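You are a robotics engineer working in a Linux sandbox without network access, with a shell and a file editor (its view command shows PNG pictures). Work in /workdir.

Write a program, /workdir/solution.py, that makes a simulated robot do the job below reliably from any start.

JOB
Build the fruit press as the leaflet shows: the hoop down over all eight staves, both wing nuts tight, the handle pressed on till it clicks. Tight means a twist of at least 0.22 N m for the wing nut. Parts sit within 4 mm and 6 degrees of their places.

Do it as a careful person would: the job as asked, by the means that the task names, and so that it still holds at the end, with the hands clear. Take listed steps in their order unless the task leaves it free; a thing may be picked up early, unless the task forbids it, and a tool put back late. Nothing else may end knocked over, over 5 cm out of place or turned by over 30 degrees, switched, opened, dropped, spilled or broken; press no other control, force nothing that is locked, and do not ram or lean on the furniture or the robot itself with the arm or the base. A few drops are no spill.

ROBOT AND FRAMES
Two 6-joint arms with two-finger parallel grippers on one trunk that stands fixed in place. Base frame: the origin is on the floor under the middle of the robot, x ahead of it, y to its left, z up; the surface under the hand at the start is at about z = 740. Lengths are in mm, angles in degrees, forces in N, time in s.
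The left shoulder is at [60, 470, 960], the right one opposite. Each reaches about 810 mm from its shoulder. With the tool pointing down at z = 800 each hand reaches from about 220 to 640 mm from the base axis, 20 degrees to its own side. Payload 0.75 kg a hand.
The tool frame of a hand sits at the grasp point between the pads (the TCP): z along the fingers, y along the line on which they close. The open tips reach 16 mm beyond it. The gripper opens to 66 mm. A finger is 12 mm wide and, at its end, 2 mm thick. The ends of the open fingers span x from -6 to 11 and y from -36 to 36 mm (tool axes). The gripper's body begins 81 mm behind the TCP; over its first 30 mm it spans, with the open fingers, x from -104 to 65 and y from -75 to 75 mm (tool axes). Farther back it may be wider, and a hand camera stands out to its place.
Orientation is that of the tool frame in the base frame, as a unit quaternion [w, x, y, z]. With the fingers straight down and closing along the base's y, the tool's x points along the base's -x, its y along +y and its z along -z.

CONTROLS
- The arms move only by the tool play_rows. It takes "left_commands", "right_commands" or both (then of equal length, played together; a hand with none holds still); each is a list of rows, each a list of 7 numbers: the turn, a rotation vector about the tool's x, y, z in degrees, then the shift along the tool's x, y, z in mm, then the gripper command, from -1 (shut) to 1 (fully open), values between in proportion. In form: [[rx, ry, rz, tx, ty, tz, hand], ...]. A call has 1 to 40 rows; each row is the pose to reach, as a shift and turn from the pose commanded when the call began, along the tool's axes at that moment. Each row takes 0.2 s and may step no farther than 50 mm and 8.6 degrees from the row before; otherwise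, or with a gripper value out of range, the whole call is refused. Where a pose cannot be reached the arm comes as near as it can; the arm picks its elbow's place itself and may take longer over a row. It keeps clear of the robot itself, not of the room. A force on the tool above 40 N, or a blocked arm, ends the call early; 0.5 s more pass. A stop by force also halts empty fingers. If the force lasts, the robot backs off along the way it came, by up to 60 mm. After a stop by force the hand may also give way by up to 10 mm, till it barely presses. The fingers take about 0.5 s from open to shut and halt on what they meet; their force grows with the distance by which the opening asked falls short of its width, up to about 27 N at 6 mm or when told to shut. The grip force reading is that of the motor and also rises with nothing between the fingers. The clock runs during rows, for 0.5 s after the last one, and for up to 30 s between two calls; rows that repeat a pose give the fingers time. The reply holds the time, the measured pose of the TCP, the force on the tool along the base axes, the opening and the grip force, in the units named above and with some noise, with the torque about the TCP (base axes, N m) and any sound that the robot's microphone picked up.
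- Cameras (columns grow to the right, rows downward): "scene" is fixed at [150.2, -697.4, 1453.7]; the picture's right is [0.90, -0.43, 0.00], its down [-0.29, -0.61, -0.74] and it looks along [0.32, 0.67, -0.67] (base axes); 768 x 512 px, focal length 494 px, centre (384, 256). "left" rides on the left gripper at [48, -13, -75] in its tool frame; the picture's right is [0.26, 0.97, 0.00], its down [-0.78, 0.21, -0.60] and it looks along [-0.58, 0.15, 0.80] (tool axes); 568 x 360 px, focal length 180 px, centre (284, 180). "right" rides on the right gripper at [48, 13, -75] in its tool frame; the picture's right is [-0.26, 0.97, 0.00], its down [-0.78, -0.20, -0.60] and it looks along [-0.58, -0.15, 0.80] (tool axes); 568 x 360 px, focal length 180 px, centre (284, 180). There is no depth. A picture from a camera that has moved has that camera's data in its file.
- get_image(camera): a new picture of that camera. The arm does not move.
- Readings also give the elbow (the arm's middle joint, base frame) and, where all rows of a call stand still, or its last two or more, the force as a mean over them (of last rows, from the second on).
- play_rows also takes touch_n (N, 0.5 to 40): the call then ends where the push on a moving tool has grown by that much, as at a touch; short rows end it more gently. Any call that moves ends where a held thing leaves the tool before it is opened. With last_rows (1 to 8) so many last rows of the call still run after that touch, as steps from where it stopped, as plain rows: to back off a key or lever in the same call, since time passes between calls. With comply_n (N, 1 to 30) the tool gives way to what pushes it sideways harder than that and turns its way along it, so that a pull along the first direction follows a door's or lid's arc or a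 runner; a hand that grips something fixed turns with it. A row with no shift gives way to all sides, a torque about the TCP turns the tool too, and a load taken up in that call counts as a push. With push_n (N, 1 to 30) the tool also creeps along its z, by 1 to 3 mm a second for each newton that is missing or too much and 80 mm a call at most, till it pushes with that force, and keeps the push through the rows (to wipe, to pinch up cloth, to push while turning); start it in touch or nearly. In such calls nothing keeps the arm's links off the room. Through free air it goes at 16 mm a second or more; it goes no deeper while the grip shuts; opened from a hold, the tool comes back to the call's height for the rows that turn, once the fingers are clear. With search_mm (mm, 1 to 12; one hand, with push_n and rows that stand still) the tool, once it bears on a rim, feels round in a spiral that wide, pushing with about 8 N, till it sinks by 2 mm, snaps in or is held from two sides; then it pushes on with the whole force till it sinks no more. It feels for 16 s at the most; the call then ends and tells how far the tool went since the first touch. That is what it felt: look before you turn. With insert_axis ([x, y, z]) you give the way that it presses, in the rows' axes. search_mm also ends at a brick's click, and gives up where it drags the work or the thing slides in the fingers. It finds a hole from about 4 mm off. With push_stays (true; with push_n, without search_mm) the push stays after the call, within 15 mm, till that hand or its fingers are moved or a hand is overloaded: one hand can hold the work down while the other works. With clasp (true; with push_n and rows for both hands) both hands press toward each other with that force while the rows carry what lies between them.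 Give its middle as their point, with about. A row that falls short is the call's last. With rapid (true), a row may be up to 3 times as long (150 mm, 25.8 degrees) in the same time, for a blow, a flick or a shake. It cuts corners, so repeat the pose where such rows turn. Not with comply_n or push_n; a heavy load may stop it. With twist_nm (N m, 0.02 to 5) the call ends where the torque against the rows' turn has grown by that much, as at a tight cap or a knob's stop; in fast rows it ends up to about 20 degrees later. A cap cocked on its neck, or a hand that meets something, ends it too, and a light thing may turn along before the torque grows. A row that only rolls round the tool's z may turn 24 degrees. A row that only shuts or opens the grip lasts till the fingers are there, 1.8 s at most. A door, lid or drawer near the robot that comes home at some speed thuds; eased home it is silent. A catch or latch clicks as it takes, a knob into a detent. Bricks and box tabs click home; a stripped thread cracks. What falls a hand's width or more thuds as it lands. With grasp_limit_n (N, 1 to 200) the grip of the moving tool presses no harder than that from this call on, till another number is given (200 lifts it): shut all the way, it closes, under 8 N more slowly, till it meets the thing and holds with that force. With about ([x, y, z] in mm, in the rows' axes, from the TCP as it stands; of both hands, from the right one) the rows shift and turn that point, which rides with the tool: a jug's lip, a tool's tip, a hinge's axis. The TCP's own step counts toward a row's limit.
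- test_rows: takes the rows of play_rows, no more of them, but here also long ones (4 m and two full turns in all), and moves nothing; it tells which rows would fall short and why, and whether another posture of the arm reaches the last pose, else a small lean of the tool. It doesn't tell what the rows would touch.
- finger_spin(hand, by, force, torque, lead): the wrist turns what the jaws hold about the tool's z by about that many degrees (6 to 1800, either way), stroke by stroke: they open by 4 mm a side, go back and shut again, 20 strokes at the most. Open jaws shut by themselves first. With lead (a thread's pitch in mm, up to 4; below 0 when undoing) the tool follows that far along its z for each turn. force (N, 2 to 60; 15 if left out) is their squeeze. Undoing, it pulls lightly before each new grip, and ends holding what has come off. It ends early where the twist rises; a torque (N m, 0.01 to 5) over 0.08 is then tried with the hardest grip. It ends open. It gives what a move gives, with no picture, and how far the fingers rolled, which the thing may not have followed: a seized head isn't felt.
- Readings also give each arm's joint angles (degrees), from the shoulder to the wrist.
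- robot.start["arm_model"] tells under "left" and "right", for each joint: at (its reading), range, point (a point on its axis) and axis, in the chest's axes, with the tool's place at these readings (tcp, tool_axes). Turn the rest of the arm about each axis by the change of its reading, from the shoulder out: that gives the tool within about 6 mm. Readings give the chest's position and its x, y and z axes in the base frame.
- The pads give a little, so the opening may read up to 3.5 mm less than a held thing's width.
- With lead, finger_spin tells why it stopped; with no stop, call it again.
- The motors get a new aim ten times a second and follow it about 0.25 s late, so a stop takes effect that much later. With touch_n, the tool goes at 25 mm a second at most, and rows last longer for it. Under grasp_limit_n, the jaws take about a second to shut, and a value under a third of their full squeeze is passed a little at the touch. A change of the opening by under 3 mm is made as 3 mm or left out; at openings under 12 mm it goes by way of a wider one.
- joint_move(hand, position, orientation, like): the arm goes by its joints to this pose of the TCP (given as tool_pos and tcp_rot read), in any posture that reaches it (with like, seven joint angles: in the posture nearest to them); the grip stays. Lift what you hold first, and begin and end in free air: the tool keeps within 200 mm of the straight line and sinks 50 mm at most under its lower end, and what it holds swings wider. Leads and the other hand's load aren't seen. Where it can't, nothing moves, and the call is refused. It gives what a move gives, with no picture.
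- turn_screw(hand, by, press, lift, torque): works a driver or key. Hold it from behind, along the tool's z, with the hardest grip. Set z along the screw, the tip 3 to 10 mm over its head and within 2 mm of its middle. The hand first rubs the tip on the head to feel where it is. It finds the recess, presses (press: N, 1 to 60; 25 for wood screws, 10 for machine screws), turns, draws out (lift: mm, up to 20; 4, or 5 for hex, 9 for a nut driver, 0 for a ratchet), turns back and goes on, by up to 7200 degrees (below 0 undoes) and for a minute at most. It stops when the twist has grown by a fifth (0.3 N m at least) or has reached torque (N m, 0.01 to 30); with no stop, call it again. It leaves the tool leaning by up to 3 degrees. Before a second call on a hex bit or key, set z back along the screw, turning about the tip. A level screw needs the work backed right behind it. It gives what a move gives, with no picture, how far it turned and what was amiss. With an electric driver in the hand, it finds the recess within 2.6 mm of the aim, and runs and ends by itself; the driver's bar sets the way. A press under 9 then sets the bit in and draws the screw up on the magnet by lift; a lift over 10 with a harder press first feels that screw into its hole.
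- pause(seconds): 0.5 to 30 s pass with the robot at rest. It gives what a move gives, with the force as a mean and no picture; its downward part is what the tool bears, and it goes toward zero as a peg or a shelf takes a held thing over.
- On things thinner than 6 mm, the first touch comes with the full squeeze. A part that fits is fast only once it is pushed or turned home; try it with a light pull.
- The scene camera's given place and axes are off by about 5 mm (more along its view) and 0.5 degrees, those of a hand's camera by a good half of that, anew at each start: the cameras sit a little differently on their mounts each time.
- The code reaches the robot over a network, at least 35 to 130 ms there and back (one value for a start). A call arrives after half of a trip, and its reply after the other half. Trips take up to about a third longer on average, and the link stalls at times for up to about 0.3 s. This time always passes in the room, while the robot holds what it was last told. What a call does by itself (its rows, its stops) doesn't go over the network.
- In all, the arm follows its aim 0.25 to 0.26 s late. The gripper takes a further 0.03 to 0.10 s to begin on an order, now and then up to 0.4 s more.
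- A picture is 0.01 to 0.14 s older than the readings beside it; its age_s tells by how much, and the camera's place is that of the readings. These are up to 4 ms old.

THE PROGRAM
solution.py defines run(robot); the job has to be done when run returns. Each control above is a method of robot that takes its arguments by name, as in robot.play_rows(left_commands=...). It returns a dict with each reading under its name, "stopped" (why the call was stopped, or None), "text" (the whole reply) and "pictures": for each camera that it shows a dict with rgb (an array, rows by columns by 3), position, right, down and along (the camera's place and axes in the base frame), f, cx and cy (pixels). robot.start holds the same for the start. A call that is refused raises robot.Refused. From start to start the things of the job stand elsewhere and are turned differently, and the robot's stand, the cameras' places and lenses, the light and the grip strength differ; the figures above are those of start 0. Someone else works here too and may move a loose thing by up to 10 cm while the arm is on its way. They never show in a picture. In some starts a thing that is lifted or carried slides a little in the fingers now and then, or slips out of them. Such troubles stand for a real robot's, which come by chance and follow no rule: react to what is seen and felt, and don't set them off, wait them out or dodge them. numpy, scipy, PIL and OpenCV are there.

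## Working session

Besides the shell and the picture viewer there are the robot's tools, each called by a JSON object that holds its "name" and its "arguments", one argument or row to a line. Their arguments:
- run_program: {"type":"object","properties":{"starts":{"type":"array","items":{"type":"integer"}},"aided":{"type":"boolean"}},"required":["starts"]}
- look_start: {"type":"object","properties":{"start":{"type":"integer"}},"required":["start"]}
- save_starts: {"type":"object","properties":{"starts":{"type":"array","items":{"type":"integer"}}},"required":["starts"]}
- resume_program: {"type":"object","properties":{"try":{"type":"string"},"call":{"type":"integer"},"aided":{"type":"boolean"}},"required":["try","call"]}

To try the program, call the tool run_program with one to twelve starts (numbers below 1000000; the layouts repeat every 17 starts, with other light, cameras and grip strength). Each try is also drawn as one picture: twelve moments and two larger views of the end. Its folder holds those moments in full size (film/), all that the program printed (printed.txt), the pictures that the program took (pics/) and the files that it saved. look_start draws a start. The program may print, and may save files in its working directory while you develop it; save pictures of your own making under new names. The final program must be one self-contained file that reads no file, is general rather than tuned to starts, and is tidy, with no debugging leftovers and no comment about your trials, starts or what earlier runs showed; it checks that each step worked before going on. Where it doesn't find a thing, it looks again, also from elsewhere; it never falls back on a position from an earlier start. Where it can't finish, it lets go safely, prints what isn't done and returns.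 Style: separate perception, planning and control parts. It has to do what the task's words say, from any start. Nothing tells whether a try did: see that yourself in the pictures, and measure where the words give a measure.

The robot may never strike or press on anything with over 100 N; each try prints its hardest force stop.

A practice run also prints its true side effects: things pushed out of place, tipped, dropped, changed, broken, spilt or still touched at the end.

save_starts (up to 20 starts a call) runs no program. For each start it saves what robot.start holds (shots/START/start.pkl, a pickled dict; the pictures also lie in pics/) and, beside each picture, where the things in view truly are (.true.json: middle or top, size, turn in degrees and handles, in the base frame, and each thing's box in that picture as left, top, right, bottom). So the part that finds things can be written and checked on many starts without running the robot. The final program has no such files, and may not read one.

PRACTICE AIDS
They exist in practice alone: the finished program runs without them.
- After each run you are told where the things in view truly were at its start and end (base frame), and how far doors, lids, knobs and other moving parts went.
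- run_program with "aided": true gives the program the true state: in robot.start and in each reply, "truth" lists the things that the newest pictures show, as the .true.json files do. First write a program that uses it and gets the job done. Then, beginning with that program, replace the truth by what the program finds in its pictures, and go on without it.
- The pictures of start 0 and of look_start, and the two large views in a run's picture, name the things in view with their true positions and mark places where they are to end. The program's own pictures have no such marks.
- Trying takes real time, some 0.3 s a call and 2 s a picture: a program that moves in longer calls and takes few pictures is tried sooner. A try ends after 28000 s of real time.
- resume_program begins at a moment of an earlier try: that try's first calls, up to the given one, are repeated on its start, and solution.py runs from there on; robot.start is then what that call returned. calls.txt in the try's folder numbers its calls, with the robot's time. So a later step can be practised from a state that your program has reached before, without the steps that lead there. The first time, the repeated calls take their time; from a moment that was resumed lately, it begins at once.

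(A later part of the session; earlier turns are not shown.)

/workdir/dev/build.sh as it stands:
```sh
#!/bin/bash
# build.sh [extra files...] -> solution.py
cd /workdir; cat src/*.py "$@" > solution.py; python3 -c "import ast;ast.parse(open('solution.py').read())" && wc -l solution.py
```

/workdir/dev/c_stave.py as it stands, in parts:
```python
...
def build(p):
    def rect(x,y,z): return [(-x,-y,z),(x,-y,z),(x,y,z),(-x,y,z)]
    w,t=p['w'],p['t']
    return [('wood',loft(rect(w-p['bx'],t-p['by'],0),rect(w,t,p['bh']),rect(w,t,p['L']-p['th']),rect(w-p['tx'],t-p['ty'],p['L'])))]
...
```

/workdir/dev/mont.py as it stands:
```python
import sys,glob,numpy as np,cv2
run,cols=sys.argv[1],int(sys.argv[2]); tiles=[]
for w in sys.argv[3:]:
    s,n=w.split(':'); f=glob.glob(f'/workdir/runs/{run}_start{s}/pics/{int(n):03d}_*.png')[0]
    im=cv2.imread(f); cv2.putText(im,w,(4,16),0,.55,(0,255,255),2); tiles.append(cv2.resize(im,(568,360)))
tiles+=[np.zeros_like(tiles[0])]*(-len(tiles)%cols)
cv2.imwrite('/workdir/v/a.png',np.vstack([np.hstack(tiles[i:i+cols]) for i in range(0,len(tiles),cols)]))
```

View /workdir/runs/052_start101/film.png

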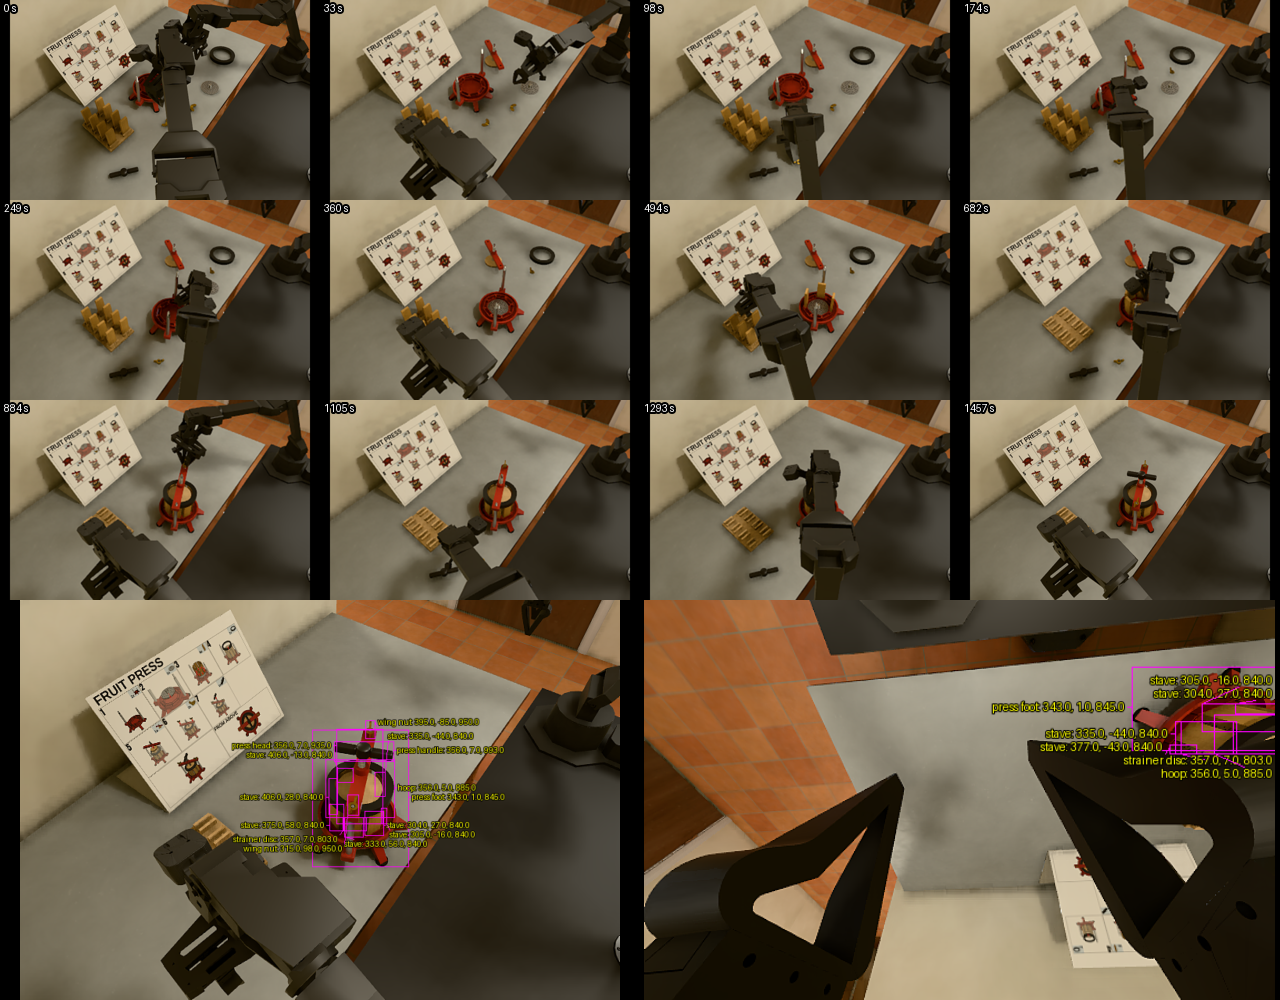

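{"name": "run_program", "arguments": {
  "starts": [104,105,106,107,108],
  "aided": false
}}

```text
start 104: the program ran to its end; ended at 1581 s after 1104 calls; force stops 0; side effects: none; picture: runs/061_start104/film.png
truly, at the start (base frame, mm): press foot middle [441.0, -38.0, 845.0], turned -90.0 degrees; strainer disc middle [334.0, -345.0, 753.0], turned 85.0 degrees; stave middle [365.0, 203.0, 802.0], turned -92.0 degrees; stave middle [415.0, 202.0, 802.0], turned -92.0 degrees; stave middle [465.0, 201.0, 802.0], turned -92.0 degrees; stave middle [515.0, 199.0, 802.0], turned -92.0 degrees; stave middle [363.0, 134.0, 802.0], turned -92.0 degrees; stave middle [413.0, 132.0, 802.0], turned -92.0 degrees; stave middle [463.0, 131.0, 802.0], turned -92.0 degrees; stave middle [513.0, 129.0, 802.0], turned -92.0 degrees; hoop middle [404.0, -511.0, 749.0], turned -21.0 degrees; press head middle [610.0, -310.0, 800.0], turned 71.0 degrees; wing nut middle [534.0, 325.0, 749.0], turned 62.0 degrees; wing nut middle [303.0, -162.0, 749.0], turned -50.0 degrees; press handle middle [370.0, 284.0, 751.0], turned -111.0 degrees; stave rack middle [439.0, 166.0, 753.0], turned -92.0 degrees
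truly, at the end (base frame, mm): press foot middle [340.0, -41.0, 845.0], turned -81.0 degrees; strainer disc middle [355.0, -38.0, 803.0], turned -113.0 degrees; stave middle [309.0, -6.0, 840.0], turned 54.0 degrees; stave middle [386.0, 5.0, 840.0], turned 144.0 degrees; stave middle [407.0, -30.0, 840.0], turned -81.0 degrees; stave middle [320.0, -83.0, 840.0], turned -36.0 degrees; stave middle [345.0, 15.0, 840.0], turned 9.0 degrees; stave middle [299.0, -47.0, 840.0], turned -81.0 degrees; stave middle [361.0, -93.0, 840.0], turned -172.0 degrees; hoop middle [354.0, -40.0, 885.0], turned 141.0 degrees; press head middle [354.0, -39.0, 935.0], turned 99.0 degrees; wing nut middle [338.0, 60.0, 950.0], turned -92.0 degrees; wing nut middle [368.0, -138.0, 950.0], turned -154.0 degrees; press handle middle [354.0, -39.0, 993.0], turned 99.0 degrees
Trying again: the nut is not where it was.
Trying again: the fingers did not get the nut.
The press is built.

start 105: the program ran to its end; ended at 1592 s after 1206 calls; force stops 0; side effects: none; picture: runs/061_start105/film.png
truly, at the start (base frame, mm): press foot middle [456.0, -8.0, 845.0], turned -86.0 degrees; strainer disc middle [278.0, -75.0, 753.0], turned 179.0 degrees; stave middle [318.0, 235.0, 802.0], turned -92.0 degrees; stave middle [368.0, 233.0, 802.0], turned -92.0 degrees; stave middle [418.0, 231.0, 802.0], turned -92.0 degrees; stave middle [468.0, 229.0, 802.0], turned -92.0 degrees; stave middle [315.0, 165.0, 802.0], turned -92.0 degrees; stave middle [365.0, 163.0, 802.0], turned -92.0 degrees; stave middle [415.0, 161.0, 802.0], turned -92.0 degrees; stave middle [465.0, 159.0, 802.0], turned -92.0 degrees; hoop middle [324.0, -318.0, 749.0], turned 105.0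 degrees; press head middle [624.0, -315.0, 800.0], turned 83.0 degrees; wing nut middle [461.0, -228.0, 749.0], turned -115.0 degrees; wing nut middle [287.0, 51.0, 749.0], turned 43.0 degrees; press handle middle [584.0, 225.0, 751.0], turned -4.0 degrees; stave rack middle [392.0, 197.0, 753.0], turned -92.0 degrees
truly, at the end (base frame, mm): press foot middle [334.0, -15.0, 845.0], turned -82.0 degrees; strainer disc middle [349.0, -12.0, 803.0], turned -133.0 degrees; stave middle [392.0, -47.0, 840.0], turned -128.0 degrees; stave middle [340.0, 41.0, 840.0], turned 8.0 degrees; stave middle [402.0, -7.0, 840.0], turned 98.0 degrees; stave middle [381.0, 30.0, 840.0], turned -37.0 degrees; stave middle [314.0, -57.0, 840.0], turned -37.0 degrees; stave middle [293.0, -21.0, 840.0], turned 98.0 degrees; stave middle [355.0, -68.0, 840.0], turned -172.0 degrees; hoop middle [346.0, -14.0, 885.0], turned -93.0 degrees; press head middle [348.0, -13.0, 935.0], turned 98.0 degrees; wing nut middle [361.0, -113.0, 950.0], turned -136.0 degrees; wing nut middle [334.0, 86.0, 950.0], turned 125.0 degrees; press handle middle [348.0, -13.0, 993.0], turned 95.0 degrees; stave rack middle [382.0, 198.0, 753.0], turned -92.0 degrees
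Trying again: the hoop does not sit as it should.
The press is built.

start 106: the program ran to its end; ended at 748 s after 495 calls; force stops 0; side effects: none; picture: runs/061_start106/film.png
truly, at the start (base frame, mm): press foot middle [495.0, -9.0, 845.0], turned -92.0 degrees; strainer disc middle [319.0, -209.0, 753.0], turned -127.0 degrees; stave middle [455.0, 297.0, 802.0], turned -92.0 degrees; stave middle [505.0, 295.0, 802.0], turned -92.0 degrees; stave middle [555.0, 294.0, 802.0], turned -92.0 degrees; stave middle [605.0, 292.0, 802.0], turned -92.0 degrees; stave middle [453.0, 227.0, 802.0], turned -92.0 degrees; stave middle [503.0, 225.0, 802.0], turned -92.0 degrees; stave middle [553.0, 224.0, 802.0], turned -92.0 degrees; stave middle [603.0, 222.0, 802.0], turned -92.0 degrees; hoop middle [348.0, -414.0, 749.0], turned -89.0 degrees; press head middle [558.0, -281.0, 800.0], turned 133.0 degrees; wing nut middle [423.0, 152.0, 749.0], turned 138.0 degrees; wing nut middle [368.0, 231.0, 749.0], turned 169.0 degrees; press handle middle [668.0, 113.0, 751.0], turned 172.0 degrees; stave rack middle [529.0, 260.0, 753.0], turned -92.0 degrees
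truly, at the end (base frame, mm): press foot middle [358.0, -11.0, 845.0], turned -91.0 degrees; strainer disc middle [370.0, -12.0, 803.0], turned 26.0 degrees; stave middle [454.0, 297.0, 802.0], turned -92.0 degrees; stave middle [504.0, 296.0, 802.0], turned -92.0 degrees; stave middle [554.0, 294.0, 802.0], turned -92.0 degrees; stave middle [427.0, -12.0, 840.0], turned -91.0 degrees; stave middle [452.0, 227.0, 802.0], turned -92.0 degrees; stave middle [502.0, 226.0, 802.0], turned -92.0 degrees; stave middle [550.0, 446.0, 745.0], turned 106.0 degrees; stave middle [370.0, -66.0, 840.0], turned 178.0 degrees; hoop middle [348.0, -414.0, 749.0], turned -89.0 degrees; press head middle [558.0, -281.0, 800.0], turned 133.0 degrees; wing nut middle [514.0, -414.0, 751.0], turned 58.0 degrees; wing nut middle [417.0, 418.0, 751.0], turned 115.0 degrees; press handle middle [668.0, 113.0, 751.0], turned 172.0 degrees
Trying again: the nut lies otherwise than it seemed.
Trying again: stopped in row 2 (left hand): the held thing left the tool; the commanded pose is now the measured one.
Trying again: the nut is not where it was.
Trying again: the nut lies otherwise than it seemed.
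Trying again: the nut lies otherwise than it seemed.
Trying again: the fingers do not get round the foot.
Trying again: stopped in row 8 (left hand): the held thing left the tool; the commanded pose is now the measured one.
Stopped, because the stave cannot be brought to its place. Not done: the staves, the hoop, the head, the wing nuts, the handle.

start 107: the program ran to its end; ended at 1727 s after 1336 calls; force stops 1, the hardest at 40 N; side effects: none; picture: runs/061_start107/film.png
truly, at the start (base frame, mm): press foot middle [617.0, -116.0, 845.0], turned -81.0 degrees; strainer disc middle [371.0, -231.0, 753.0], turned -56.0 degrees; stave middle [444.0, 179.0, 802.0], turned -98.0 degrees; stave middle [494.0, 172.0, 802.0], turned -98.0 degrees; stave middle [543.0, 165.0, 802.0], turned -98.0 degrees; stave middle [593.0, 157.0, 802.0], turned -98.0 degrees; stave middle [434.0, 110.0, 802.0], turned -98.0 degrees; stave middle [484.0, 103.0, 802.0], turned -98.0 degrees; stave middle [533.0, 95.0, 802.0], turned -98.0 degrees; stave middle [583.0, 88.0, 802.0], turned -98.0 degrees; hoop middle [388.0, -435.0, 749.0], turned -33.0 degrees; press head middle [621.0, -370.0, 800.0], turned -141.0 degrees; wing nut middle [301.0, 126.0, 749.0], turned 90.0 degrees; wing nut middle [328.0, -67.0, 749.0], turned -57.0 degrees; press handle middle [678.0, 218.0, 751.0], turned 174.0 degrees; stave rack middle [514.0, 134.0, 753.0], turned -98.0 degrees
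truly, at the end (base frame, mm): press foot middle [345.0, -35.0, 845.0], turned -92.0 degrees; strainer disc middle [359.0, -35.0, 803.0], turned -152.0 degrees; stave middle [321.0, 5.0, 840.0], turned 43.0 degrees; stave middle [303.0, -33.0, 840.0], turned -92.0 degrees; stave middle [398.0, 2.0, 840.0], turned -47.0 degrees; stave middle [318.0, -73.0, 840.0], turned -47.0 degrees; stave middle [413.0, -37.0, 840.0], turned -92.0 degrees; stave middle [357.0, -90.0, 840.0], turned 178.0 degrees; hoop middle [357.0, -35.0, 885.0], turned -91.0 degrees; press head middle [359.0, -35.0, 935.0], turned -92.0 degrees; wing nut middle [361.0, 65.0, 950.0], turned -25.0 degrees; wing nut middle [356.0, -135.0, 950.0], turned -144.0 degrees; press handle middle [359.0, -35.0, 993.0], turned -90.0 degrees
Trying again: stopped in row 1 (right hand): the force on the tool passed its limit at 40 N (the readings are from after the stop); the commanded pose is now the measured one.
Trying again: the arm fell short of a pose.
Trying again: the hoop is not where it was.
The press is built.

start 108: the program ran to its end; ended at 1578 s after 1168 calls; force stops 0; side effects: none; picture: runs/061_start108/film.png
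truly, at the start (base frame, mm): press foot middle [532.0, -54.0, 845.0], turned 101.0 degrees; strainer disc middle [304.0, -36.0, 753.0], turned 93.0 degrees; stave middle [380.0, 201.0, 802.0], turned -92.0 degrees; stave middle [430.0, 199.0, 802.0], turned -92.0 degrees; stave middle [480.0, 198.0, 802.0], turned -92.0 degrees; stave middle [529.0, 196.0, 802.0], turned -92.0 degrees; stave middle [377.0, 131.0, 802.0], turned -92.0 degrees; stave middle [427.0, 129.0, 802.0], turned -92.0 degrees; stave middle [477.0, 128.0, 802.0], turned -92.0 degrees; stave middle [527.0, 126.0, 802.0], turned -92.0 degrees; hoop middle [342.0, -363.0, 749.0], turned 17.0 degrees; press head middle [590.0, -448.0, 800.0], turned -109.0 degrees; wing nut middle [356.0, -215.0, 749.0], turned 101.0 degrees; wing nut middle [304.0, 166.0, 749.0], turned 85.0 degrees; press handle middle [627.0, 323.0, 751.0], turned 90.0 degrees; stave rack middle [453.0, 164.0, 753.0], turned -92.0 degrees
truly, at the end (base frame, mm): press foot middle [361.0, -43.0, 845.0], turned 88.0 degrees; strainer disc middle [347.0, -42.0, 803.0], turned 135.0 degrees; stave middle [310.0, -3.0, 840.0], turned 43.0 degrees; stave middle [388.0, -5.0, 840.0], turned 133.0 degrees; stave middle [349.0, 12.0, 840.0], turned -2.0 degrees; stave middle [403.0, -44.0, 840.0], turned -92.0 degrees; stave middle [308.0, -80.0, 840.0], turned -47.0 degrees; stave middle [386.0, -83.0, 840.0], turned 43.0 degrees; stave middle [293.0, -42.0, 840.0], turned -92.0 degrees; stave middle [347.0, -98.0, 840.0], turned 179.0 degrees; hoop middle [348.0, -42.0, 885.0], turned -70.0 degrees; press head middle [348.0, -42.0, 935.0], turned -92.0 degrees; wing nut middle [345.0, -143.0, 950.0], turned 35.0 degrees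; wing nut middle [351.0, 57.0, 950.0], turned -82.0 degrees; press handle middle [348.0, -42.0, 993.0], turned 89.0 degrees
The press is built.
```

```bash
cd /workdir; for s in 96 101; do echo "== $s"; grep joint_move runs/052_start$s/calls.txt | tr '\n' ';'; echo; done; grep -n "def regain" -A16 solution.py; grep -n "def recover" -A26 solution.py
```

```text
== 96
1 1.6 s joint_move;2 4.0 s joint_move;50 92.0 s joint_move;1085 1399.2 s joint_move;1245 1707.6 s joint_move;
== 101
1 1.6 s joint_move;2 3.9 s joint_move;231 269.4 s joint_move;880 1076.3 s joint_move;898 1096.8 s joint_move;1061 1359.6 s joint_move;1081 1382.4 s joint_move;
1778:    def regain(self):
1779-        """After a stop the robot's aim is known only roughly; in free air this makes it exact again."""
1780-        if self.adrift:
1781-            self.jump(self.joints + lag_of(self.joints, 0))
1782-
1783-    def look(self):
1784-        reply = self.robot.get_image(camera=self.hand)
1785-        picture, self.heard = reply["pictures"][self.hand], self.heard + str(reply.get("heard", ""))
1786-        self.joints = inverse(self.hand, camera_of(picture) @ inv(self.given_mount))
1787-        view = View(picture, self.tool @ self.mount, self.tool, self.gap)
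1788-        view.hand, view.joints = self.hand, self.joints
1789-        return view
1790-
1791-    def find_mount(self):
1792-        """Finds where the camera truly sits, from the fingers in its first picture."""
1793-        view, tool = View(self.robot.start["pictures"][self.hand]), tool_of(self.robot.start, self.hand)
1794-        self.given_mount = inv(tool) @ view.camera
2084:    def recover(self):
2085-        """After trouble: empties the hands, draws them back, and finds what is lost."""
2086-        for _ in range(3):
2087-            try:
2088-                for arm in self.arms.values():
2089-                    if arm.load and arm.gap < 3:
2090-                        arm.load.place, arm.load.lost, arm.load = arm.tool @ arm.held, True, None
2091-                    if norm(arm.tool[:3, 3] - parked(arm.hand)[:3, 3]) > 40:
2092-                        arm.withdraw()
2093-                    if arm.load:
2094-                        self.set_down(arm)
2095-                for thing in self.things:
2096-                    if thing.lost:
2097-                        self.refind(thing)
2098-                return
2099-            except Trouble as trouble:
2100-                print(f"Trying again: {trouble}.")
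2101-        raise Unfinished("the hands could not be freed")
2102-
2103-    def let_go(self, arm):
2104-        """The last resort: lowers what a hand holds onto whatever lies below, and opens."""
2105-        lowest = apply(arm.tool @ arm.held, arm.load.shape.vertices)[:, 2].min()
2106-        arm.ease()
2107-        arm.probe(arm.tool, shift(z=TABLE_Z - lowest - 5) @ arm.tool)
2108-        arm.release(min(arm.gap + 20, 66))
2109-
2110-    def draw(self, foot, stance, path):
```

```bash
cd /workdir; cmp solution.py final_052.py && echo same
grep -n "def bring" -A62 solution.py; ls runs/061_start106/pics | grep png | sort -n | tail -n 14 | tr '\n' ' '; grep joint_move runs/061_start106/calls.txt; tail -n 3 runs/061_start106/calls.txt
```

```text
same
2047:    def bring(self, thing, targets, last_holds=None):
2048-        """Brings a thing to one of some berths, by way of stops where no one grasp serves both ends."""
2049-        holds = all_holds(thing.kind)
2050-        last_holds, content, fetched, failures = last_holds or holds, 14.0, False, 0
2051-        for _ in range(14):
2052-            _, start, end = plan_transfer(thing, targets, lambda: self.stops(thing), self.others(thing),
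2053-                                          last_holds, holds, content)
2054-            if not (end or fetched or thing.seat):
2055-                start, end = plan_fetch(thing, self.others(thing), self.front)
2056-            if not end:
2057-                raise OutOfReach(f"the {thing.name} cannot be brought to its place")
2058-            try:
2059-                self.take(thing, start)
2060-                self.leave(end)
2061-                if end.berth in targets:
2062-                    return
2063-                content, fetched = content + 15, start.grasp.rough
2064-            except Trouble as trouble:
2065-                print(f"Trying again: {trouble}.")
2066-                if not isinstance(trouble, Misplaced):
2067-                    failures += 1
2068-                    holds, last_holds = shun(holds, start, failures), shun(last_holds, start, failures)
2069-                self.recover()
2070-        raise Unfinished(f"the {thing.name} could not be put in its place")
2071-
2072-    def set_down(self, arm):
2073-        """Frees a hand by leaving its thing where it was taken from, or at a stop that has not been tried."""
2074-        thing = arm.load
2075-        thing.place = arm.tool @ arm.held
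2076-        holds = {(arm.hand, dataclasses.replace(arm.grasp, tool=inv(arm.held))): 0, (arm.hand, arm.grasp): 10}
2077-        stops = [berth for group in self.stops(thing) for berth in group
2078-                 if all(norm((group[0].place - tried.place)[:2, 3]) > 12 for tried in thing.berths[1:])]
2079-        errand = Errand(thing.kind, thing.berths[:1] + stops, cloud_of(self.others(thing)), holds)
2080-        if not errand.ends:
2081-            raise Unfinished(f"there is no place for the {thing.name}")
2082-        self.leave(errand.ends[0])
2083-
2084-    def recover(self):
2085-        """After trouble: empties the hands, draws them back, and finds what is lost."""
2086-        for _ in range(3):
2087-            try:
2088-                for arm in self.arms.values():
2089-                    if arm.load and arm.gap < 3:
2090-                        arm.load.place, arm.load.lost, arm.load = arm.tool @ arm.held, True, None
2091-                    if norm(arm.tool[:3, 3] - parked(arm.hand)[:3, 3]) > 40:
2092-                        arm.withdraw()
2093-                    if arm.load:
2094-                        self.set_down(arm)
2095-                for thing in self.things:
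2096-                    if thing.lost:
2097-                        self.refind(thing)
2098-                return
2099-            except Trouble as trouble:
2100-                print(f"Trying again: {trouble}.")
2101-        raise Unfinished("the hands could not be freed")
2102-
2103-    def let_go(self, arm):
2104-        """The last resort: lowers what a hand holds onto whatever lies below, and opens."""
2105-        lowest = apply(arm.tool @ arm.held, arm.load.shape.vertices)[:, 2].min()
2106-        arm.ease()
2107-        arm.probe(arm.tool, shift(z=TABLE_Z - lowest - 5) @ arm.tool)
2108-        arm.release(min(arm.gap + 20, 66))
2109-
479_left.png 486_left.png 488_left.png 490_left.png 492_left.png 494_left.png 496_left.png 499_left.png 502_left.png 513_left.png 515_left.png 516_left.png 518_left.png 531_left.png 1 1.6 s joint_move
2 3.6 s joint_move
47 96.8 s joint_move
267 466.7 s joint_move
447 672.7 s joint_move
493 740.5 s play_rows
494 740.5 s get_image
495 748.4 s play_rows
```

View /workdir/runs/061_start106/film.png

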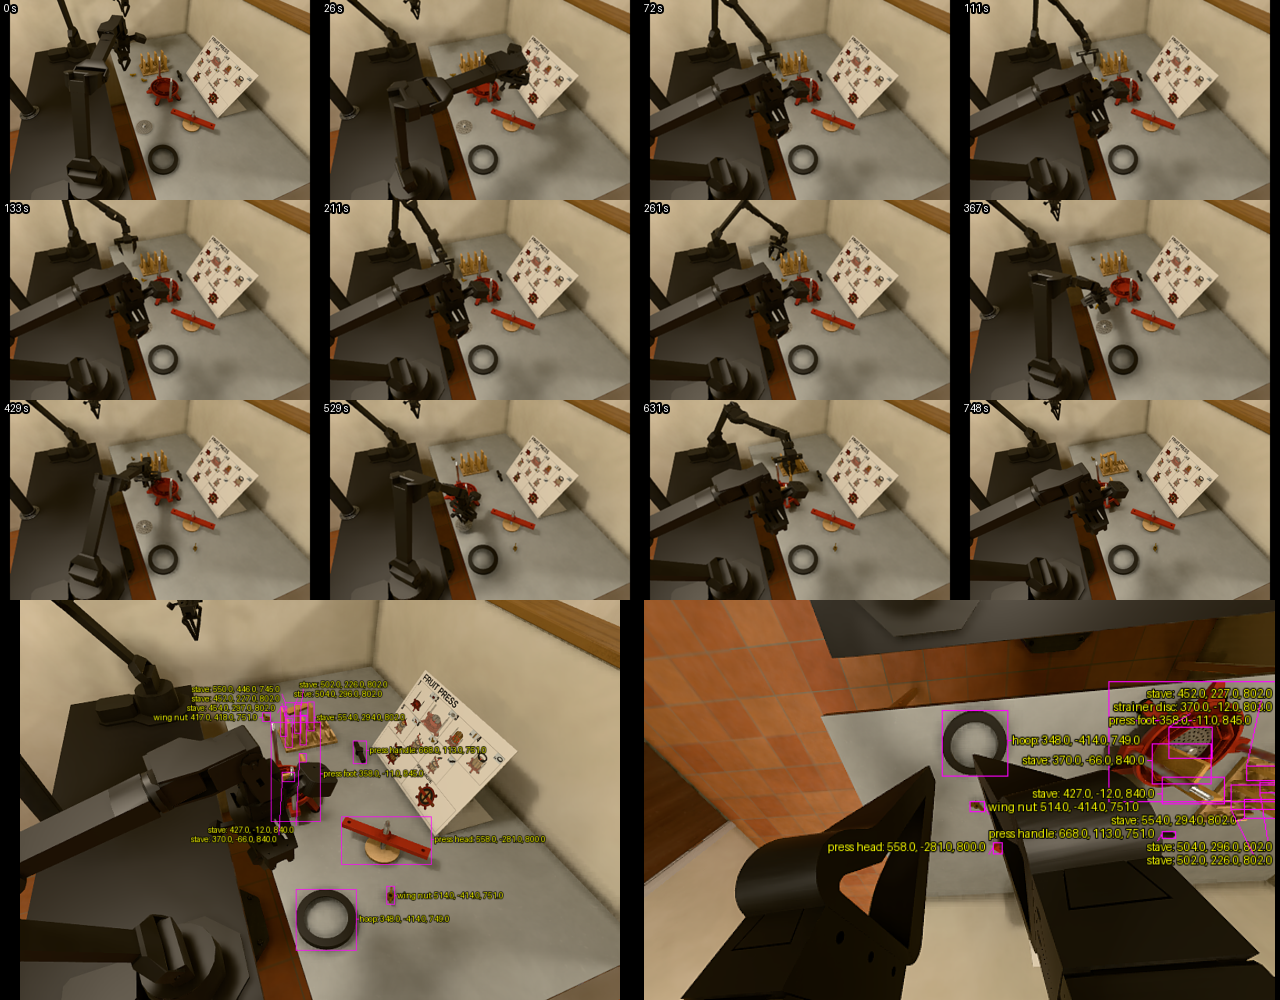

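```bash
cd /workdir/dev; python3 mont.py 061 3 106:479 106:486 106:488 106:490 106:494 106:499 106:502 106:513 106:515 106:516 106:518 106:531; cd ..; sed -n '/^def all_holds/,/^def pressing_stance/p' solution.py | head -n 5; grep -n "^def \|^class " src/f_plan.py
```

```text
def all_holds(kind, wanted=None):
    """The cost of each hand's use of each wanted grasp."""
    return {(hand, grasp): grasp.cost for hand in HANDS for grasp in filter(wanted, kind.grasps)}


13:def cloud_of(things):
17:def arm_clearance(hand, joints, solid, cloud, limit):
22:def posture_cost(hand, tools):
36:class Berth:
54:def berths(kind, base, local, entry=0.0, cost=0.0):
58:def pockets(foot):
63:def slots(rack):
67:def all_holds(kind, wanted=None):
72:def shun(holds, failed, weight):
81:def nearest_hand(point):
85:class Stance:
119:def cheapest(stances, around, own, bound=np.inf):
131:class Errand:
154:def plan_transfer(thing, targets, stops, others, last_holds, holds, content):
173:def sweep(first, second, step=1.5):
178:def postures_near(hand, joints, count):
190:def plan_route(hand, start, goal, solid, cloud, widening):
223:def handy_places(thing, hand, others, front, rest, keep_out=np.zeros((0, 2)), yaws=(0, 35, -35, 70, -70)):
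243:def pinch_spots(points, centre):
258:def rough_grasps(hand, thing):
273:def plan_fetch(thing, others, front):
282:def parked(hand):
286:def overlooking(point, target, roll=0.0):
293:def survey_poses(hand):
301:def lookouts(hand, spot, cloud):
313:def plain_pose(view, load, held, goal, solid, others, front):
333:def pressing_stance(handle):
349:def cells_of(points):
354:def distance_map(points):
361:def planar(place):
365:def spots_on_foot(states, local):
372:def foot_room(states, distances):
376:def swept(states):
382:def softly(excess):
386:def station_cost(states, stave_hand, front):
399:def drawn(states, angles, ways, count):
411:def best_rim_stance(foot, hand, angle, around):
421:def has_room(stance, place, around, margin):
427:def too_soft(hand, paths, angles, ways):
435:def plan_draw(foot, fixed, loose, stave_hand, front, vain):
```

View /workdir/v/a.png

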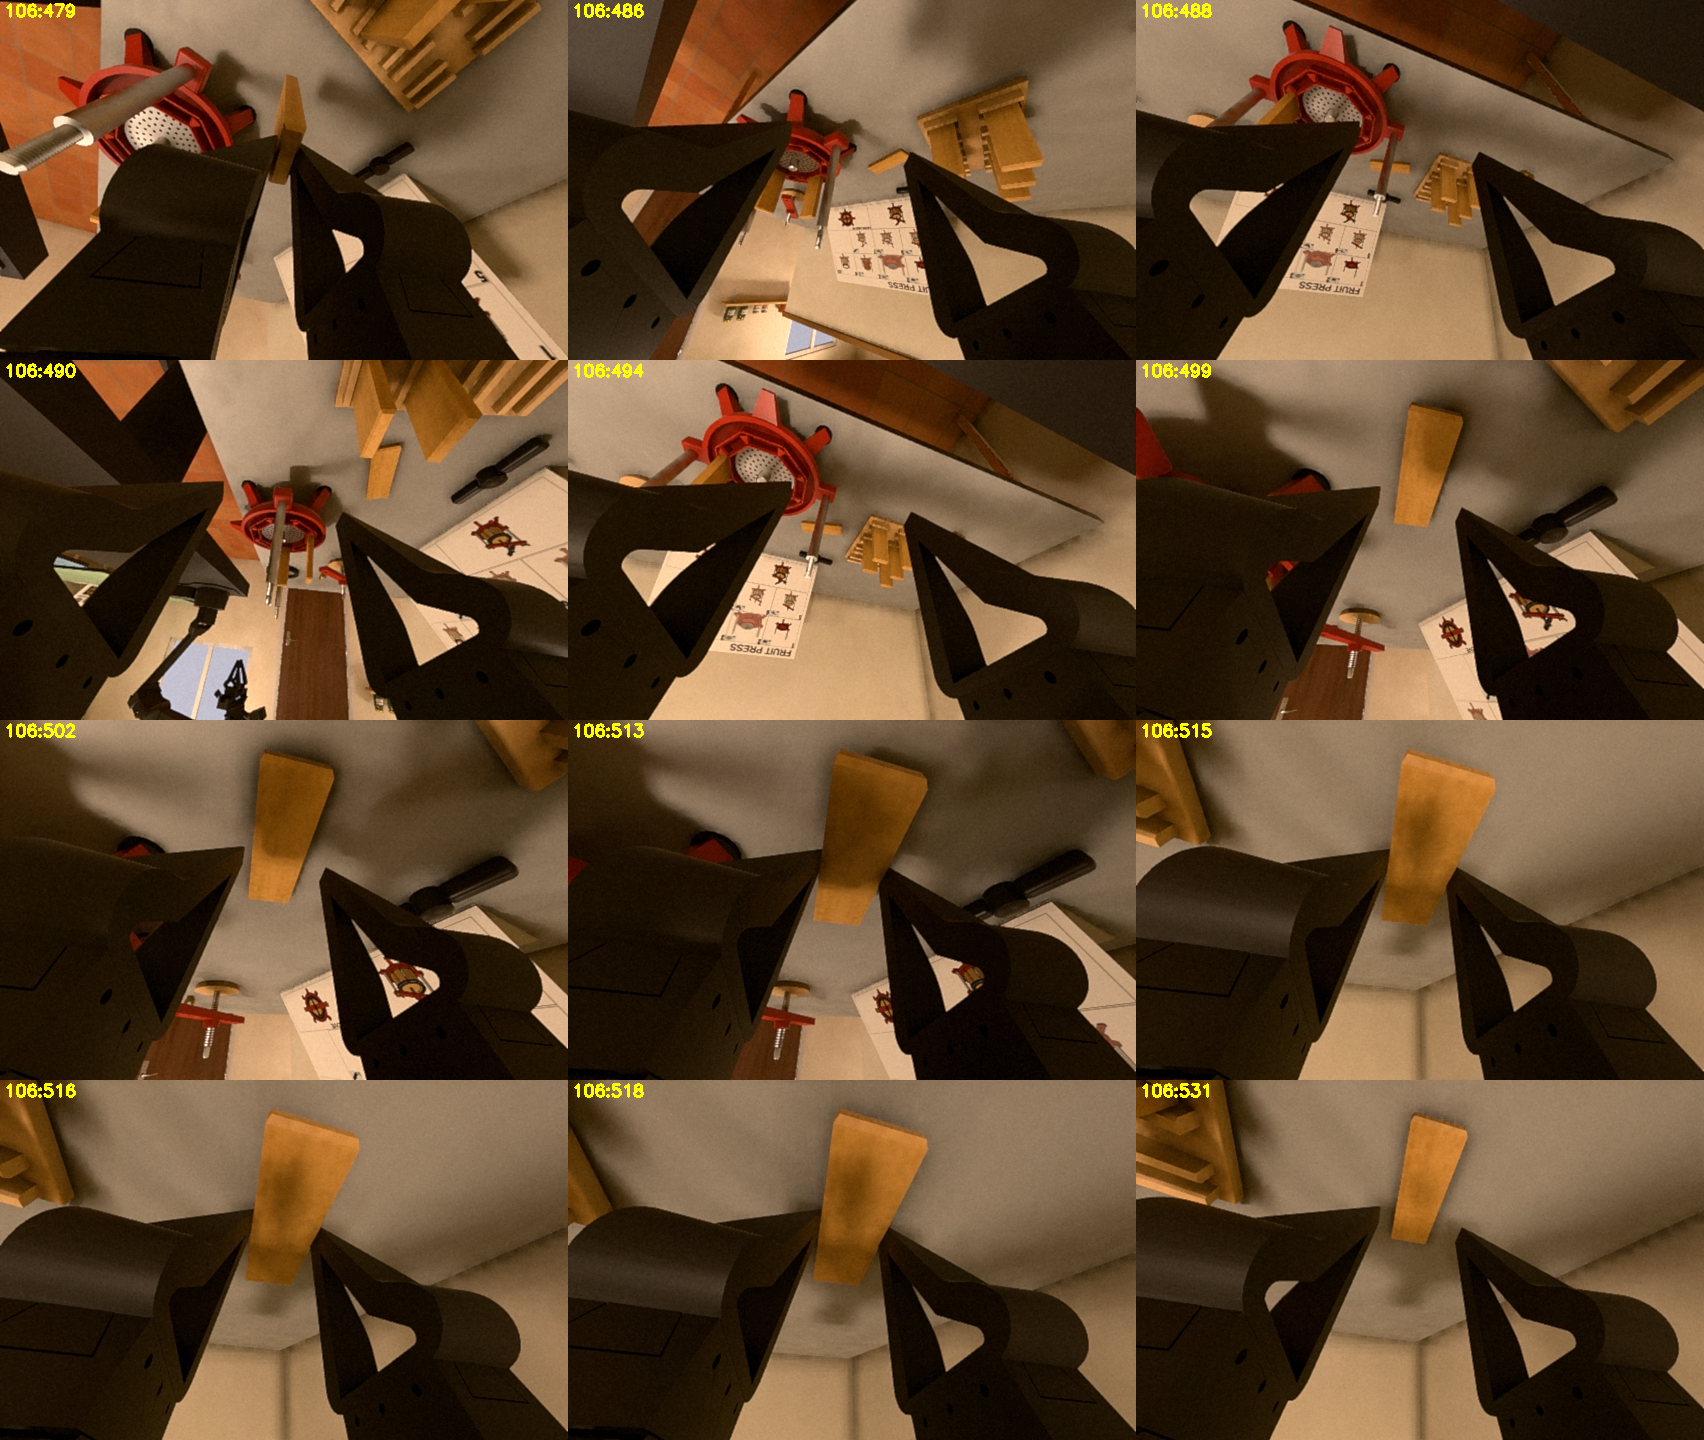

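```bash
cd /workdir; sed -n 8,172p src/f_plan.py; sed -n 223,281p src/f_plan.py; grep -n "def stops" -A22 src/i_hands.py
```

```text
STATION = (360.0, 0.0, 90.0)
STAND = np.array([(x - depth, y, z) for z in range(740, 951, 15) for x in [np.interp(z, (860, 950), (181, 135))]
                  for depth in (0, 25) for y in range(-600, 601, 15)], float)


def cloud_of(things):
    return np.vstack([STAND] + [apply(thing.place, thing.shape.cloud) for thing in things])


def arm_clearance(hand, joints, solid, cloud, limit):
    forearm = elbow_of(hand, joints) @ rot_y(joints[2] - CRANK)
    return min(solid.clearance(forward(hand, joints), cloud, limit), FOREARM_SOLID.clearance(forearm, cloud, limit))


def posture_cost(hand, tools):
    """How awkward the worst of these poses is for the arm; infinite if one is out of reach."""
    reach = max(stretch(hand, tool) for tool in tools)
    if reach > FULL_REACH - 3:
        return np.inf
    joints = np.array([inverse(hand, tool) for tool in tools])
    if not all(allowed(row + way * 1.5) for row in joints for way in (-1, 1)):
        return np.inf
    strains = [(reach - 555) / 25, (reach - 578) / 5, (40 - joints[:, 4].min()) / 12,
               (np.abs(joints[:, 5]).max() - 130) / 30, np.abs(joints[:, 3]).max() / 70, (joints[:, 1].max() - 62) / 3,
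               angle_between(tools[0][:3, 2], -UP) / 60]
    return (np.maximum(strains, 0) ** 2).sum()


class Berth:
    """A pose in which a thing may be left, on a base or on the table.

    The base guides it from the height of entry.  A mark is a shape at the berth that tells more exactly where it is.
    """

    def __init__(self, base, local, entry=0.0, cost=0.0, mark=None):
        self.base, self.local, self.entry, self.cost, self.mark = base, local, entry, cost, mark
        self.lift = max(36.0 if mark else 30.0, entry + 20)

    @property
    def place(self):
        return self.base.place @ self.local if self.base else self.local

    def holds(self, thing):
        return thing.seat is self.base and norm(apply(self.place, thing.shape.centre) - thing.centre) < 12


def berths(kind, base, local, entry=0.0, cost=0.0):
    return [Berth(base, local @ same, entry, cost) for same in kind.symmetry]


def pockets(foot):
    return [berths(KINDS["stave"], foot, rot_z(-90) @ same @ shift(0, POCKET_RADIUS, FLOOR_Z), WALL_TOP - FLOOR_Z)
            for same in turns(8)]


def slots(rack):
    return [berths(KINDS["stave"], rack, slot, 14.5) for slot in RACK_SLOTS]


def all_holds(kind, wanted=None):
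    """The cost of each hand's use of each wanted grasp."""
    return {(hand, grasp): grasp.cost for hand in HANDS for grasp in filter(wanted, kind.grasps)}


def shun(holds, failed, weight):
    """The holds, with those dearer that are like a stance that has failed."""
    def likeness(hand, grasp):
        angle = norm(turn_of(inv(grasp.tool) @ failed.grasp.tool))
        return (hand == failed.hand) * ((grasp.name == failed.grasp.name) + max(0, 2 - angle / 15))

    return {hold: cost + weight * likeness(*hold) for hold, cost in holds.items()}


def nearest_hand(point):
    return min(HANDS, key=lambda hand: norm(point - SHOULDER[hand]))


class Stance:
    """The hand at a berth, to take or leave a thing there: whether it fits, and how wide it may open."""

    def __init__(self, hand, grasp, berth, taking):
        self.hand, self.grasp, self.berth, self.place = hand, grasp, berth, berth.place
        self.tilt, self.cost, self.opening = UPRIGHT if taking or grasp.tilt is None else grasp.tilt, np.inf, None
        if self.tilt is not UPRIGHT and (berth.base or self.place[2, 2] < 0.99):
            return
        self.tool = self.place @ self.tilt @ grasp.tool
        if self.tool[2, 2] < -0.4 and stretch(hand, self.tool) < FULL_REACH:
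            self.tools = [self.tool, shift(z=berth.lift) @ self.tool]
            self.tools += [self.tool @ shift(z=-back) for back in (25, 55)]
            self.cost = berth.cost + posture_cost(hand, self.tools)

    def check(self, around, own):
        """Adds the cost of tight room, among the things around and at the part itself."""
        whole = np.vstack([around, apply(self.place @ self.tilt, own)])
        joints = [inverse(self.hand, tool) for tool in self.tools]
        shut = gripper_solid(self.hand, round(self.grasp.width))
        carried = arm_clearance(self.hand, joints[1], shut, around, 8)
        best = np.inf
        for spare in (24, 16, 10, 7):
            opening = min(round(self.grasp.width) + spare, 66)
            solid = gripper_solid(self.hand, opening)
            room = min([carried] + [arm_clearance(self.hand, joints[k], solid, whole, 8) for k in (0, 2, 3)])
            cost = ((8 - room) / 3) ** 2 if room > 1.0 else np.inf
            if cost < best:
                best, self.opening = cost, opening
            if room >= 8 or carried <= 1.0:
                break
        self.cost += best
        return self


def cheapest(stances, around, own, bound=np.inf):
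    """The cheapest of the stances that the hand has room for; None if there is none under the bound."""
    best, patience = None, 6
    for stance in sorted(stances, key=lambda stance: stance.cost):
        patience -= best is not None
        if stance.cost >= bound or patience < 0:
            break
        if stance.check(around, own).cost < bound:
            best, bound = stance, stance.cost
    return best


class Errand:
    """The ways to leave a thing at any of some berths: the best stance for each hand and grasp."""

    def __init__(self, kind, targets, around, holds):
        self.kind, self.around, self.ends = kind, around, []
        for (hand, grasp), cost in holds.items():
            end = cheapest([Stance(hand, grasp, berth, False) for berth in targets], around, kind.shape.cloud)
            if end:
                end.cost += cost
                self.ends.append(end)
        self.ends.sort(key=lambda end: end.cost)

    def transfer(self, origins):
        """The cost and the two stances of the best way from one of these berths."""
        best = np.inf, None, None
        for end in self.ends:
            start = cheapest([Stance(end.hand, end.grasp, berth, True) for berth in origins],
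                             self.around, self.kind.shape.cloud, best[0] - end.cost)
            if start:
                best = start.cost + end.cost, start, end
        return best


def plan_transfer(thing, targets, stops, others, last_holds, holds, content):
    """The first transfer on the best way to one of the targets; it is the only one if that costs less than content.

    stops gives berths at which the thing may change hands or grasps, in groups that differ only by its symmetry.
    """
    here = inv(thing.seat.place) @ thing.place if thing.seat else thing.place
    around, origins = cloud_of(others), berths(thing.kind, thing.seat, here, thing.entry)
    errand = Errand(thing.kind, targets, around, last_holds)
    best = errand.transfer(origins)
    for _ in range(2):
        if best[0] < content:
            break
        onward = [(group, errand.transfer(group)[0]) for group in stops()]
        errand = Errand(thing.kind, [Berth(berth.base, berth.local, berth.entry, cost + STOP_COST)
                                     for group, cost in onward if cost < best[0] for berth in group], around, holds)
        best, content = min(best, errand.transfer(origins), key=lambda way: way[0]), 3 * content
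    return best


def handy_places(thing, hand, others, front, rest, keep_out=np.zeros((0, 2)), yaws=(0, 35, -35, 70, -70)):
    """Free places on the table from which a hand can take a thing with ease, each as a group of berths."""
    spots = np.array([(x, y) for x in range(290, 561, 15) for y in range(-555, 511, 15)], float)
    size = norm((apply(rest, thing.shape.vertices) - apply(rest, thing.shape.centre))[:, :2], axis=1).max()
    room = distance_map(np.vstack([cloud_of(others)[:, :2], keep_out]))[cells_of(spots)] - size
    reach = norm(spots - SHOULDER[hand][:2], axis=1)
    cost = ((np.maximum(70 - room, 0) / 20) ** 2 + (np.maximum(np.abs(reach - 420) - 70, 0) / 35) ** 2
            + norm(spots - thing.centre[:2], axis=1) / 300 + (np.maximum(np.abs(spots[:, 1]) - 450, 0) / 70) ** 2)
    cost[(room < 20) | (reach > 600) | (spots[:, 0] - size < max(front + 25, 255))] = np.inf
    groups = []
    for _ in range(7):
        spot, least = spots[cost.argmin()], cost.min()
        for yaw in (yaws[:1] if len(thing.kind.symmetry) > 4 else yaws) if np.isfinite(least) else ():
            place = on_table(*spot, heading(spot - SHOULDER[hand][:2]) - 90 + yaw) @ rest
            place = shift(*(spot - apply(place, thing.shape.centre)[:2])) @ place
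            groups.append(berths(thing.kind, None, place, 0, least + (wrap(yaw, 180) / 35) ** 2))
        cost[norm(spots - spot, axis=1) < 70] = np.inf
    return groups


def pinch_spots(points, centre):
    """Where the fingertips may close on points that are given in the tool's axes: spot, width and cost, best first."""
    x, z = (np.unique(np.round(points[:, ::2] / 4), axis=0) * 4).T[..., None]

    def span(wide, deep):
        inside = (np.abs(points[:, 0] - x) < wide) & (points[:, 2] < z + deep)
        return np.array([np.where(inside, points[:, 1], 1e4).min(1), np.where(inside, points[:, 1], -1e4).max(1)])

    low, high = span(5, 0)
    wedge = np.abs(span(8, 4) - span(3, -4)).sum(0)
    spots, widths = np.c_[x, (low + high) / 2, z], high - low
    costs = (wedge / 6) ** 2 + (norm(spots - centre, axis=1) / 25) ** 2 + ((widths - 15) / 20) ** 2
    return [(spots[k], widths[k], costs[k]) for k in costs.argsort() if costs[k] < 20 and 8 < widths[k] < 50]


def rough_grasps(hand, thing):
    """Pinches from the side of a shoulder on whatever part of a thing comes between the pads."""
    cloud = apply(thing.place, thing.shape.cloud)
    for yaw, lean, roll in itertools.product((0, 20, -20), (0, 15, 30, 35, 40, 45, 50, 55), range(0, 360, 20)):
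        axes = (rot_z(yaw) @ outward(hand, thing.centre, lean, roll))[:3, :3]
        fitting = []
        for spot, width, cost in pinch_spots(cloud @ axes, thing.centre @ axes):
            tool = pose(axes, axes @ (spot - FINGERTIP))
            if len(fitting) < 4 and stretch(hand, tool) < FULL_REACH - 3 and gripper_solid(
                    hand, round(width) + 12).clearance(tool, STAND, 8) > 3:
                slant = 8 * axes[2, 1] ** 2
                fitting.append(Grasp("rough", inv(thing.place) @ tool, width, lean, cost + slant, rough=True))
        yield from fitting


def plan_fetch(thing, others, front):
    """The two stances by which the nearer hand gets a thing that none of its proper grasps reaches to a handy place."""
    hand, around, own = nearest_hand(thing.centre), cloud_of(others), thing.shape.cloud
    starts = [Stance(hand, grasp, Berth(None, thing.place, 0, grasp.cost), True) for grasp in rough_grasps(hand, thing)]
    places = [group[0] for group in handy_places(thing, hand, others, front, thing.rest, yaws=range(0, 360, 20))]
    start = cheapest(starts, around, own)
    return start, start and cheapest([Stance(hand, start.grasp, berth, False) for berth in places], around, own)


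241:    def stops(self, thing):
242-        """Berths at which a thing may wait on its way, in groups."""
243-        if thing.name == "stave":
244-            return [group for group in pockets(*self.all("foot")) + slots(*self.all("rack"))
245-                    if not any(group[0].holds(stave) for stave in self.all("stave"))]
246-        return [group for hand in HANDS for rest in thing.kind.rests[:2]
247-                for group in handy_places(thing, hand, self.others(thing), self.front, rest)]
248-
249-    def bring(self, thing, targets, last_holds=None):
250-        """Brings a thing to one of some berths, by way of stops where no one grasp serves both ends."""
251-        holds = all_holds(thing.kind)
252-        last_holds, content, fetched, failures = last_holds or holds, 14.0, False, 0
253-        for _ in range(14):
254-            _, start, end = plan_transfer(thing, targets, lambda: self.stops(thing), self.others(thing),
255-                                          last_holds, holds, content)
256-            if not (end or fetched or thing.seat):
257-                start, end = plan_fetch(thing, self.others(thing), self.front)
258-            if not end:
259-                raise OutOfReach(f"the {thing.name} cannot be brought to its place")
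260-            try:
261-                self.take(thing, start)
262-                self.leave(end)
263-                if end.berth in targets:
```

```bash
cd /workdir; grep -n -i "stave" src/c_parts.py; grep -n "^def pinch" -A14 src/c_parts.py; grep -n "^class Grasp" -A16 src/c_parts.py; grep -n '"stave"' -A12 src/c_parts.py | head -50; grep -n "^class Kind" -A40 src/c_parts.py
```

```text
82:def stave_shape():
117:STAVE, STUD = stave_shape(), Shape([("bare", lathe([(3.9, -7.2), (3.9, 4), (3, 5)], 16))], 1.0)
158:def stave_grasps():
219:    Kind("stave", STAVE, "wood", turns(2) + [shift(z=100) @ rot_x(180) @ same for same in turns(2)], stave_grasps(),
151:def pinch(name, centre, yaw, width, depth, leans, cost=0.0, best=5.0, frame=UPRIGHT):
152-    """The grasps that close on the same spots; the tips reach so deep past the centre."""
153-    frame = frame @ shift(*centre) @ rot_z(yaw) @ POINTING_DOWN
154-    return [Grasp(name, frame @ rot_y(-lean) @ shift(z=depth) @ shift(*-FINGERTIP), width, lean,
155-                  cost + (0 if best is None else ((lean - best) / 25) ** 2)) for lean in leans]
156-
157-
158-def stave_grasps():
159-    """By its upper end; the steep leans serve for one that lies."""
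160-    def by_end(name, yaw, width, depth, leans, cost=0.0, best=5.0):
161-        return pinch(name, (0, 0, 91), yaw, width, depth, leans, cost, best)
162-
163-    steep = (-60, -50, 50, 60)
164-    return (by_end("faces", 0, 10, 10, range(-15, 26, 5)) + by_end("faces", 0, 10, 10, (30, 35, 40), 3)
165-            + by_end("edges", 90, 34, 10, range(-15, 41, 5))
130:class Grasp:
131-    """A way to hold a part: the tool's pose in the part's frame.
132-
133-    A lean above 0 puts the camera underneath.  With a tilt the part is left on its edge, to drop flat by itself.
134-    A rough grasp only serves to move the part: it may turn any way as the fingers shut.
135-    """
136-
137-    name: str
138-    tool: np.ndarray
139-    width: float
140-    lean: float
141-    cost: float
142-    tilt: np.ndarray = None
143-    rough: bool = False
144-
145-    @property
146-    def give(self):
219:    Kind("stave", STAVE, "wood", turns(2) + [shift(z=100) @ rot_x(180) @ same for same in turns(2)], stave_grasps(),
220-         [rot_x(90), rot_y(90)], wiggle=2.5),
221-    Kind("hoop", HOOP, "black", turns(24),
222-         [grasp for yaw in (90, -90) for grasp in pinch("wall", (60.4, 0, 14), yaw, 18, 4.5, range(-10, 41, 10))],
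223-         play=(3.5, 180), faint=0.38),
224-    Kind("head", HEAD, "red", turns(2),
225-         [grasp for yaw in range(0, 180, 15) for grasp in pinch(
226-             "along" if abs(yaw - 90) < 20 else "across", (0, 0, 90), yaw, 15, 9, range(-10, 51, 10), best=15)],
227-         lips=[(POST_X, 0, BAR_LOW), (-POST_X, 0, BAR_LOW)], wiggle=0.8),
228-    Kind("nut", NUT, "brass", turns(2), nut_grasps(),
229-         [rot_x(90), rot_x(90) @ rot_z(NUT_ROLL), rot_x(90) @ rot_z(-NUT_ROLL), rot_x(126)],
230-         play=(7, 180), faint=0.38, fitted=nut_shape("any")),
231-    Kind("handle", HANDLE, "black", turns(2), pinch("hub", (0, 0, 13), 90, 26, 7, range(-40, 51, 10))
188:class Kind:
189-    """A kind of part: shape, colour, the turns that leave it the same, how it can be held and how it can rest."""
190-
191-    name: str
192-    shape: Shape
193-    colour: str
194-    symmetry: list
195-    grasps: list = ()
196-    lying: list = ()            # the turns from upright in which it may also rest
197-    confusion: float = 120.0    # its outline from above may look alike when it is turned by this much
198-    lips: list = ((0, 0, 0),)   # the points that have to meet their places as it is fitted
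199-    play: tuple = (3.5, 4.0)    # how far it may be tilted and turned in its place
200-    wiggle: float = 0.0         # the turn that is tried where it does not go in
201-    faint: float = 0.45         # the least support of a fit that counts as a sighting
202-    fitted: Shape = None        # its shape off the table, where it may mirror other colours
203-
204-    def __post_init__(self):
205-        self.rests = [UPRIGHT, *(resting(self.shape, way) for way in self.lying)]
206-        self.fitted = self.fitted or self.shape
207-
208-    def laden(self, riders):
209-        """This kind with other shapes, each in its pose on it, as a part of its own shape."""
210-        bodies = [(colour, placed(place, body)) for shape, place in riders for colour, body in shape.bodies]
211-        return dataclasses.replace(self, shape=Shape(self.shape.bodies + bodies), fitted=None) if bodies else self
212-
213-
214-KINDS = {kind.name: kind for kind in [
215-    Kind("foot", FOOT, "red", turns(2), confusion=20.0),
216-    Kind("rack", RACK, "wood", turns(2), confusion=60.0),
217-    Kind("disc", DISC, "speckled", turns(24), pinch("knob", (0, 0, 18), 0, 16, 8, range(-10, 51, 10)),
218-         play=(4.5, 180)),
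219-    Kind("stave", STAVE, "wood", turns(2) + [shift(z=100) @ rot_x(180) @ same for same in turns(2)], stave_grasps(),
220-         [rot_x(90), rot_y(90)], wiggle=2.5),
221-    Kind("hoop", HOOP, "black", turns(24),
222-         [grasp for yaw in (90, -90) for grasp in pinch("wall", (60.4, 0, 14), yaw, 18, 4.5, range(-10, 41, 10))],
223-         play=(3.5, 180), faint=0.38),
224-    Kind("head", HEAD, "red", turns(2),
225-         [grasp for yaw in range(0, 180, 15) for grasp in pinch(
226-             "along" if abs(yaw - 90) < 20 else "across", (0, 0, 90), yaw, 15, 9, range(-10, 51, 10), best=15)],
227-         lips=[(POST_X, 0, BAR_LOW), (-POST_X, 0, BAR_LOW)], wiggle=0.8),
228-    Kind("nut", NUT, "brass", turns(2), nut_grasps(),
```

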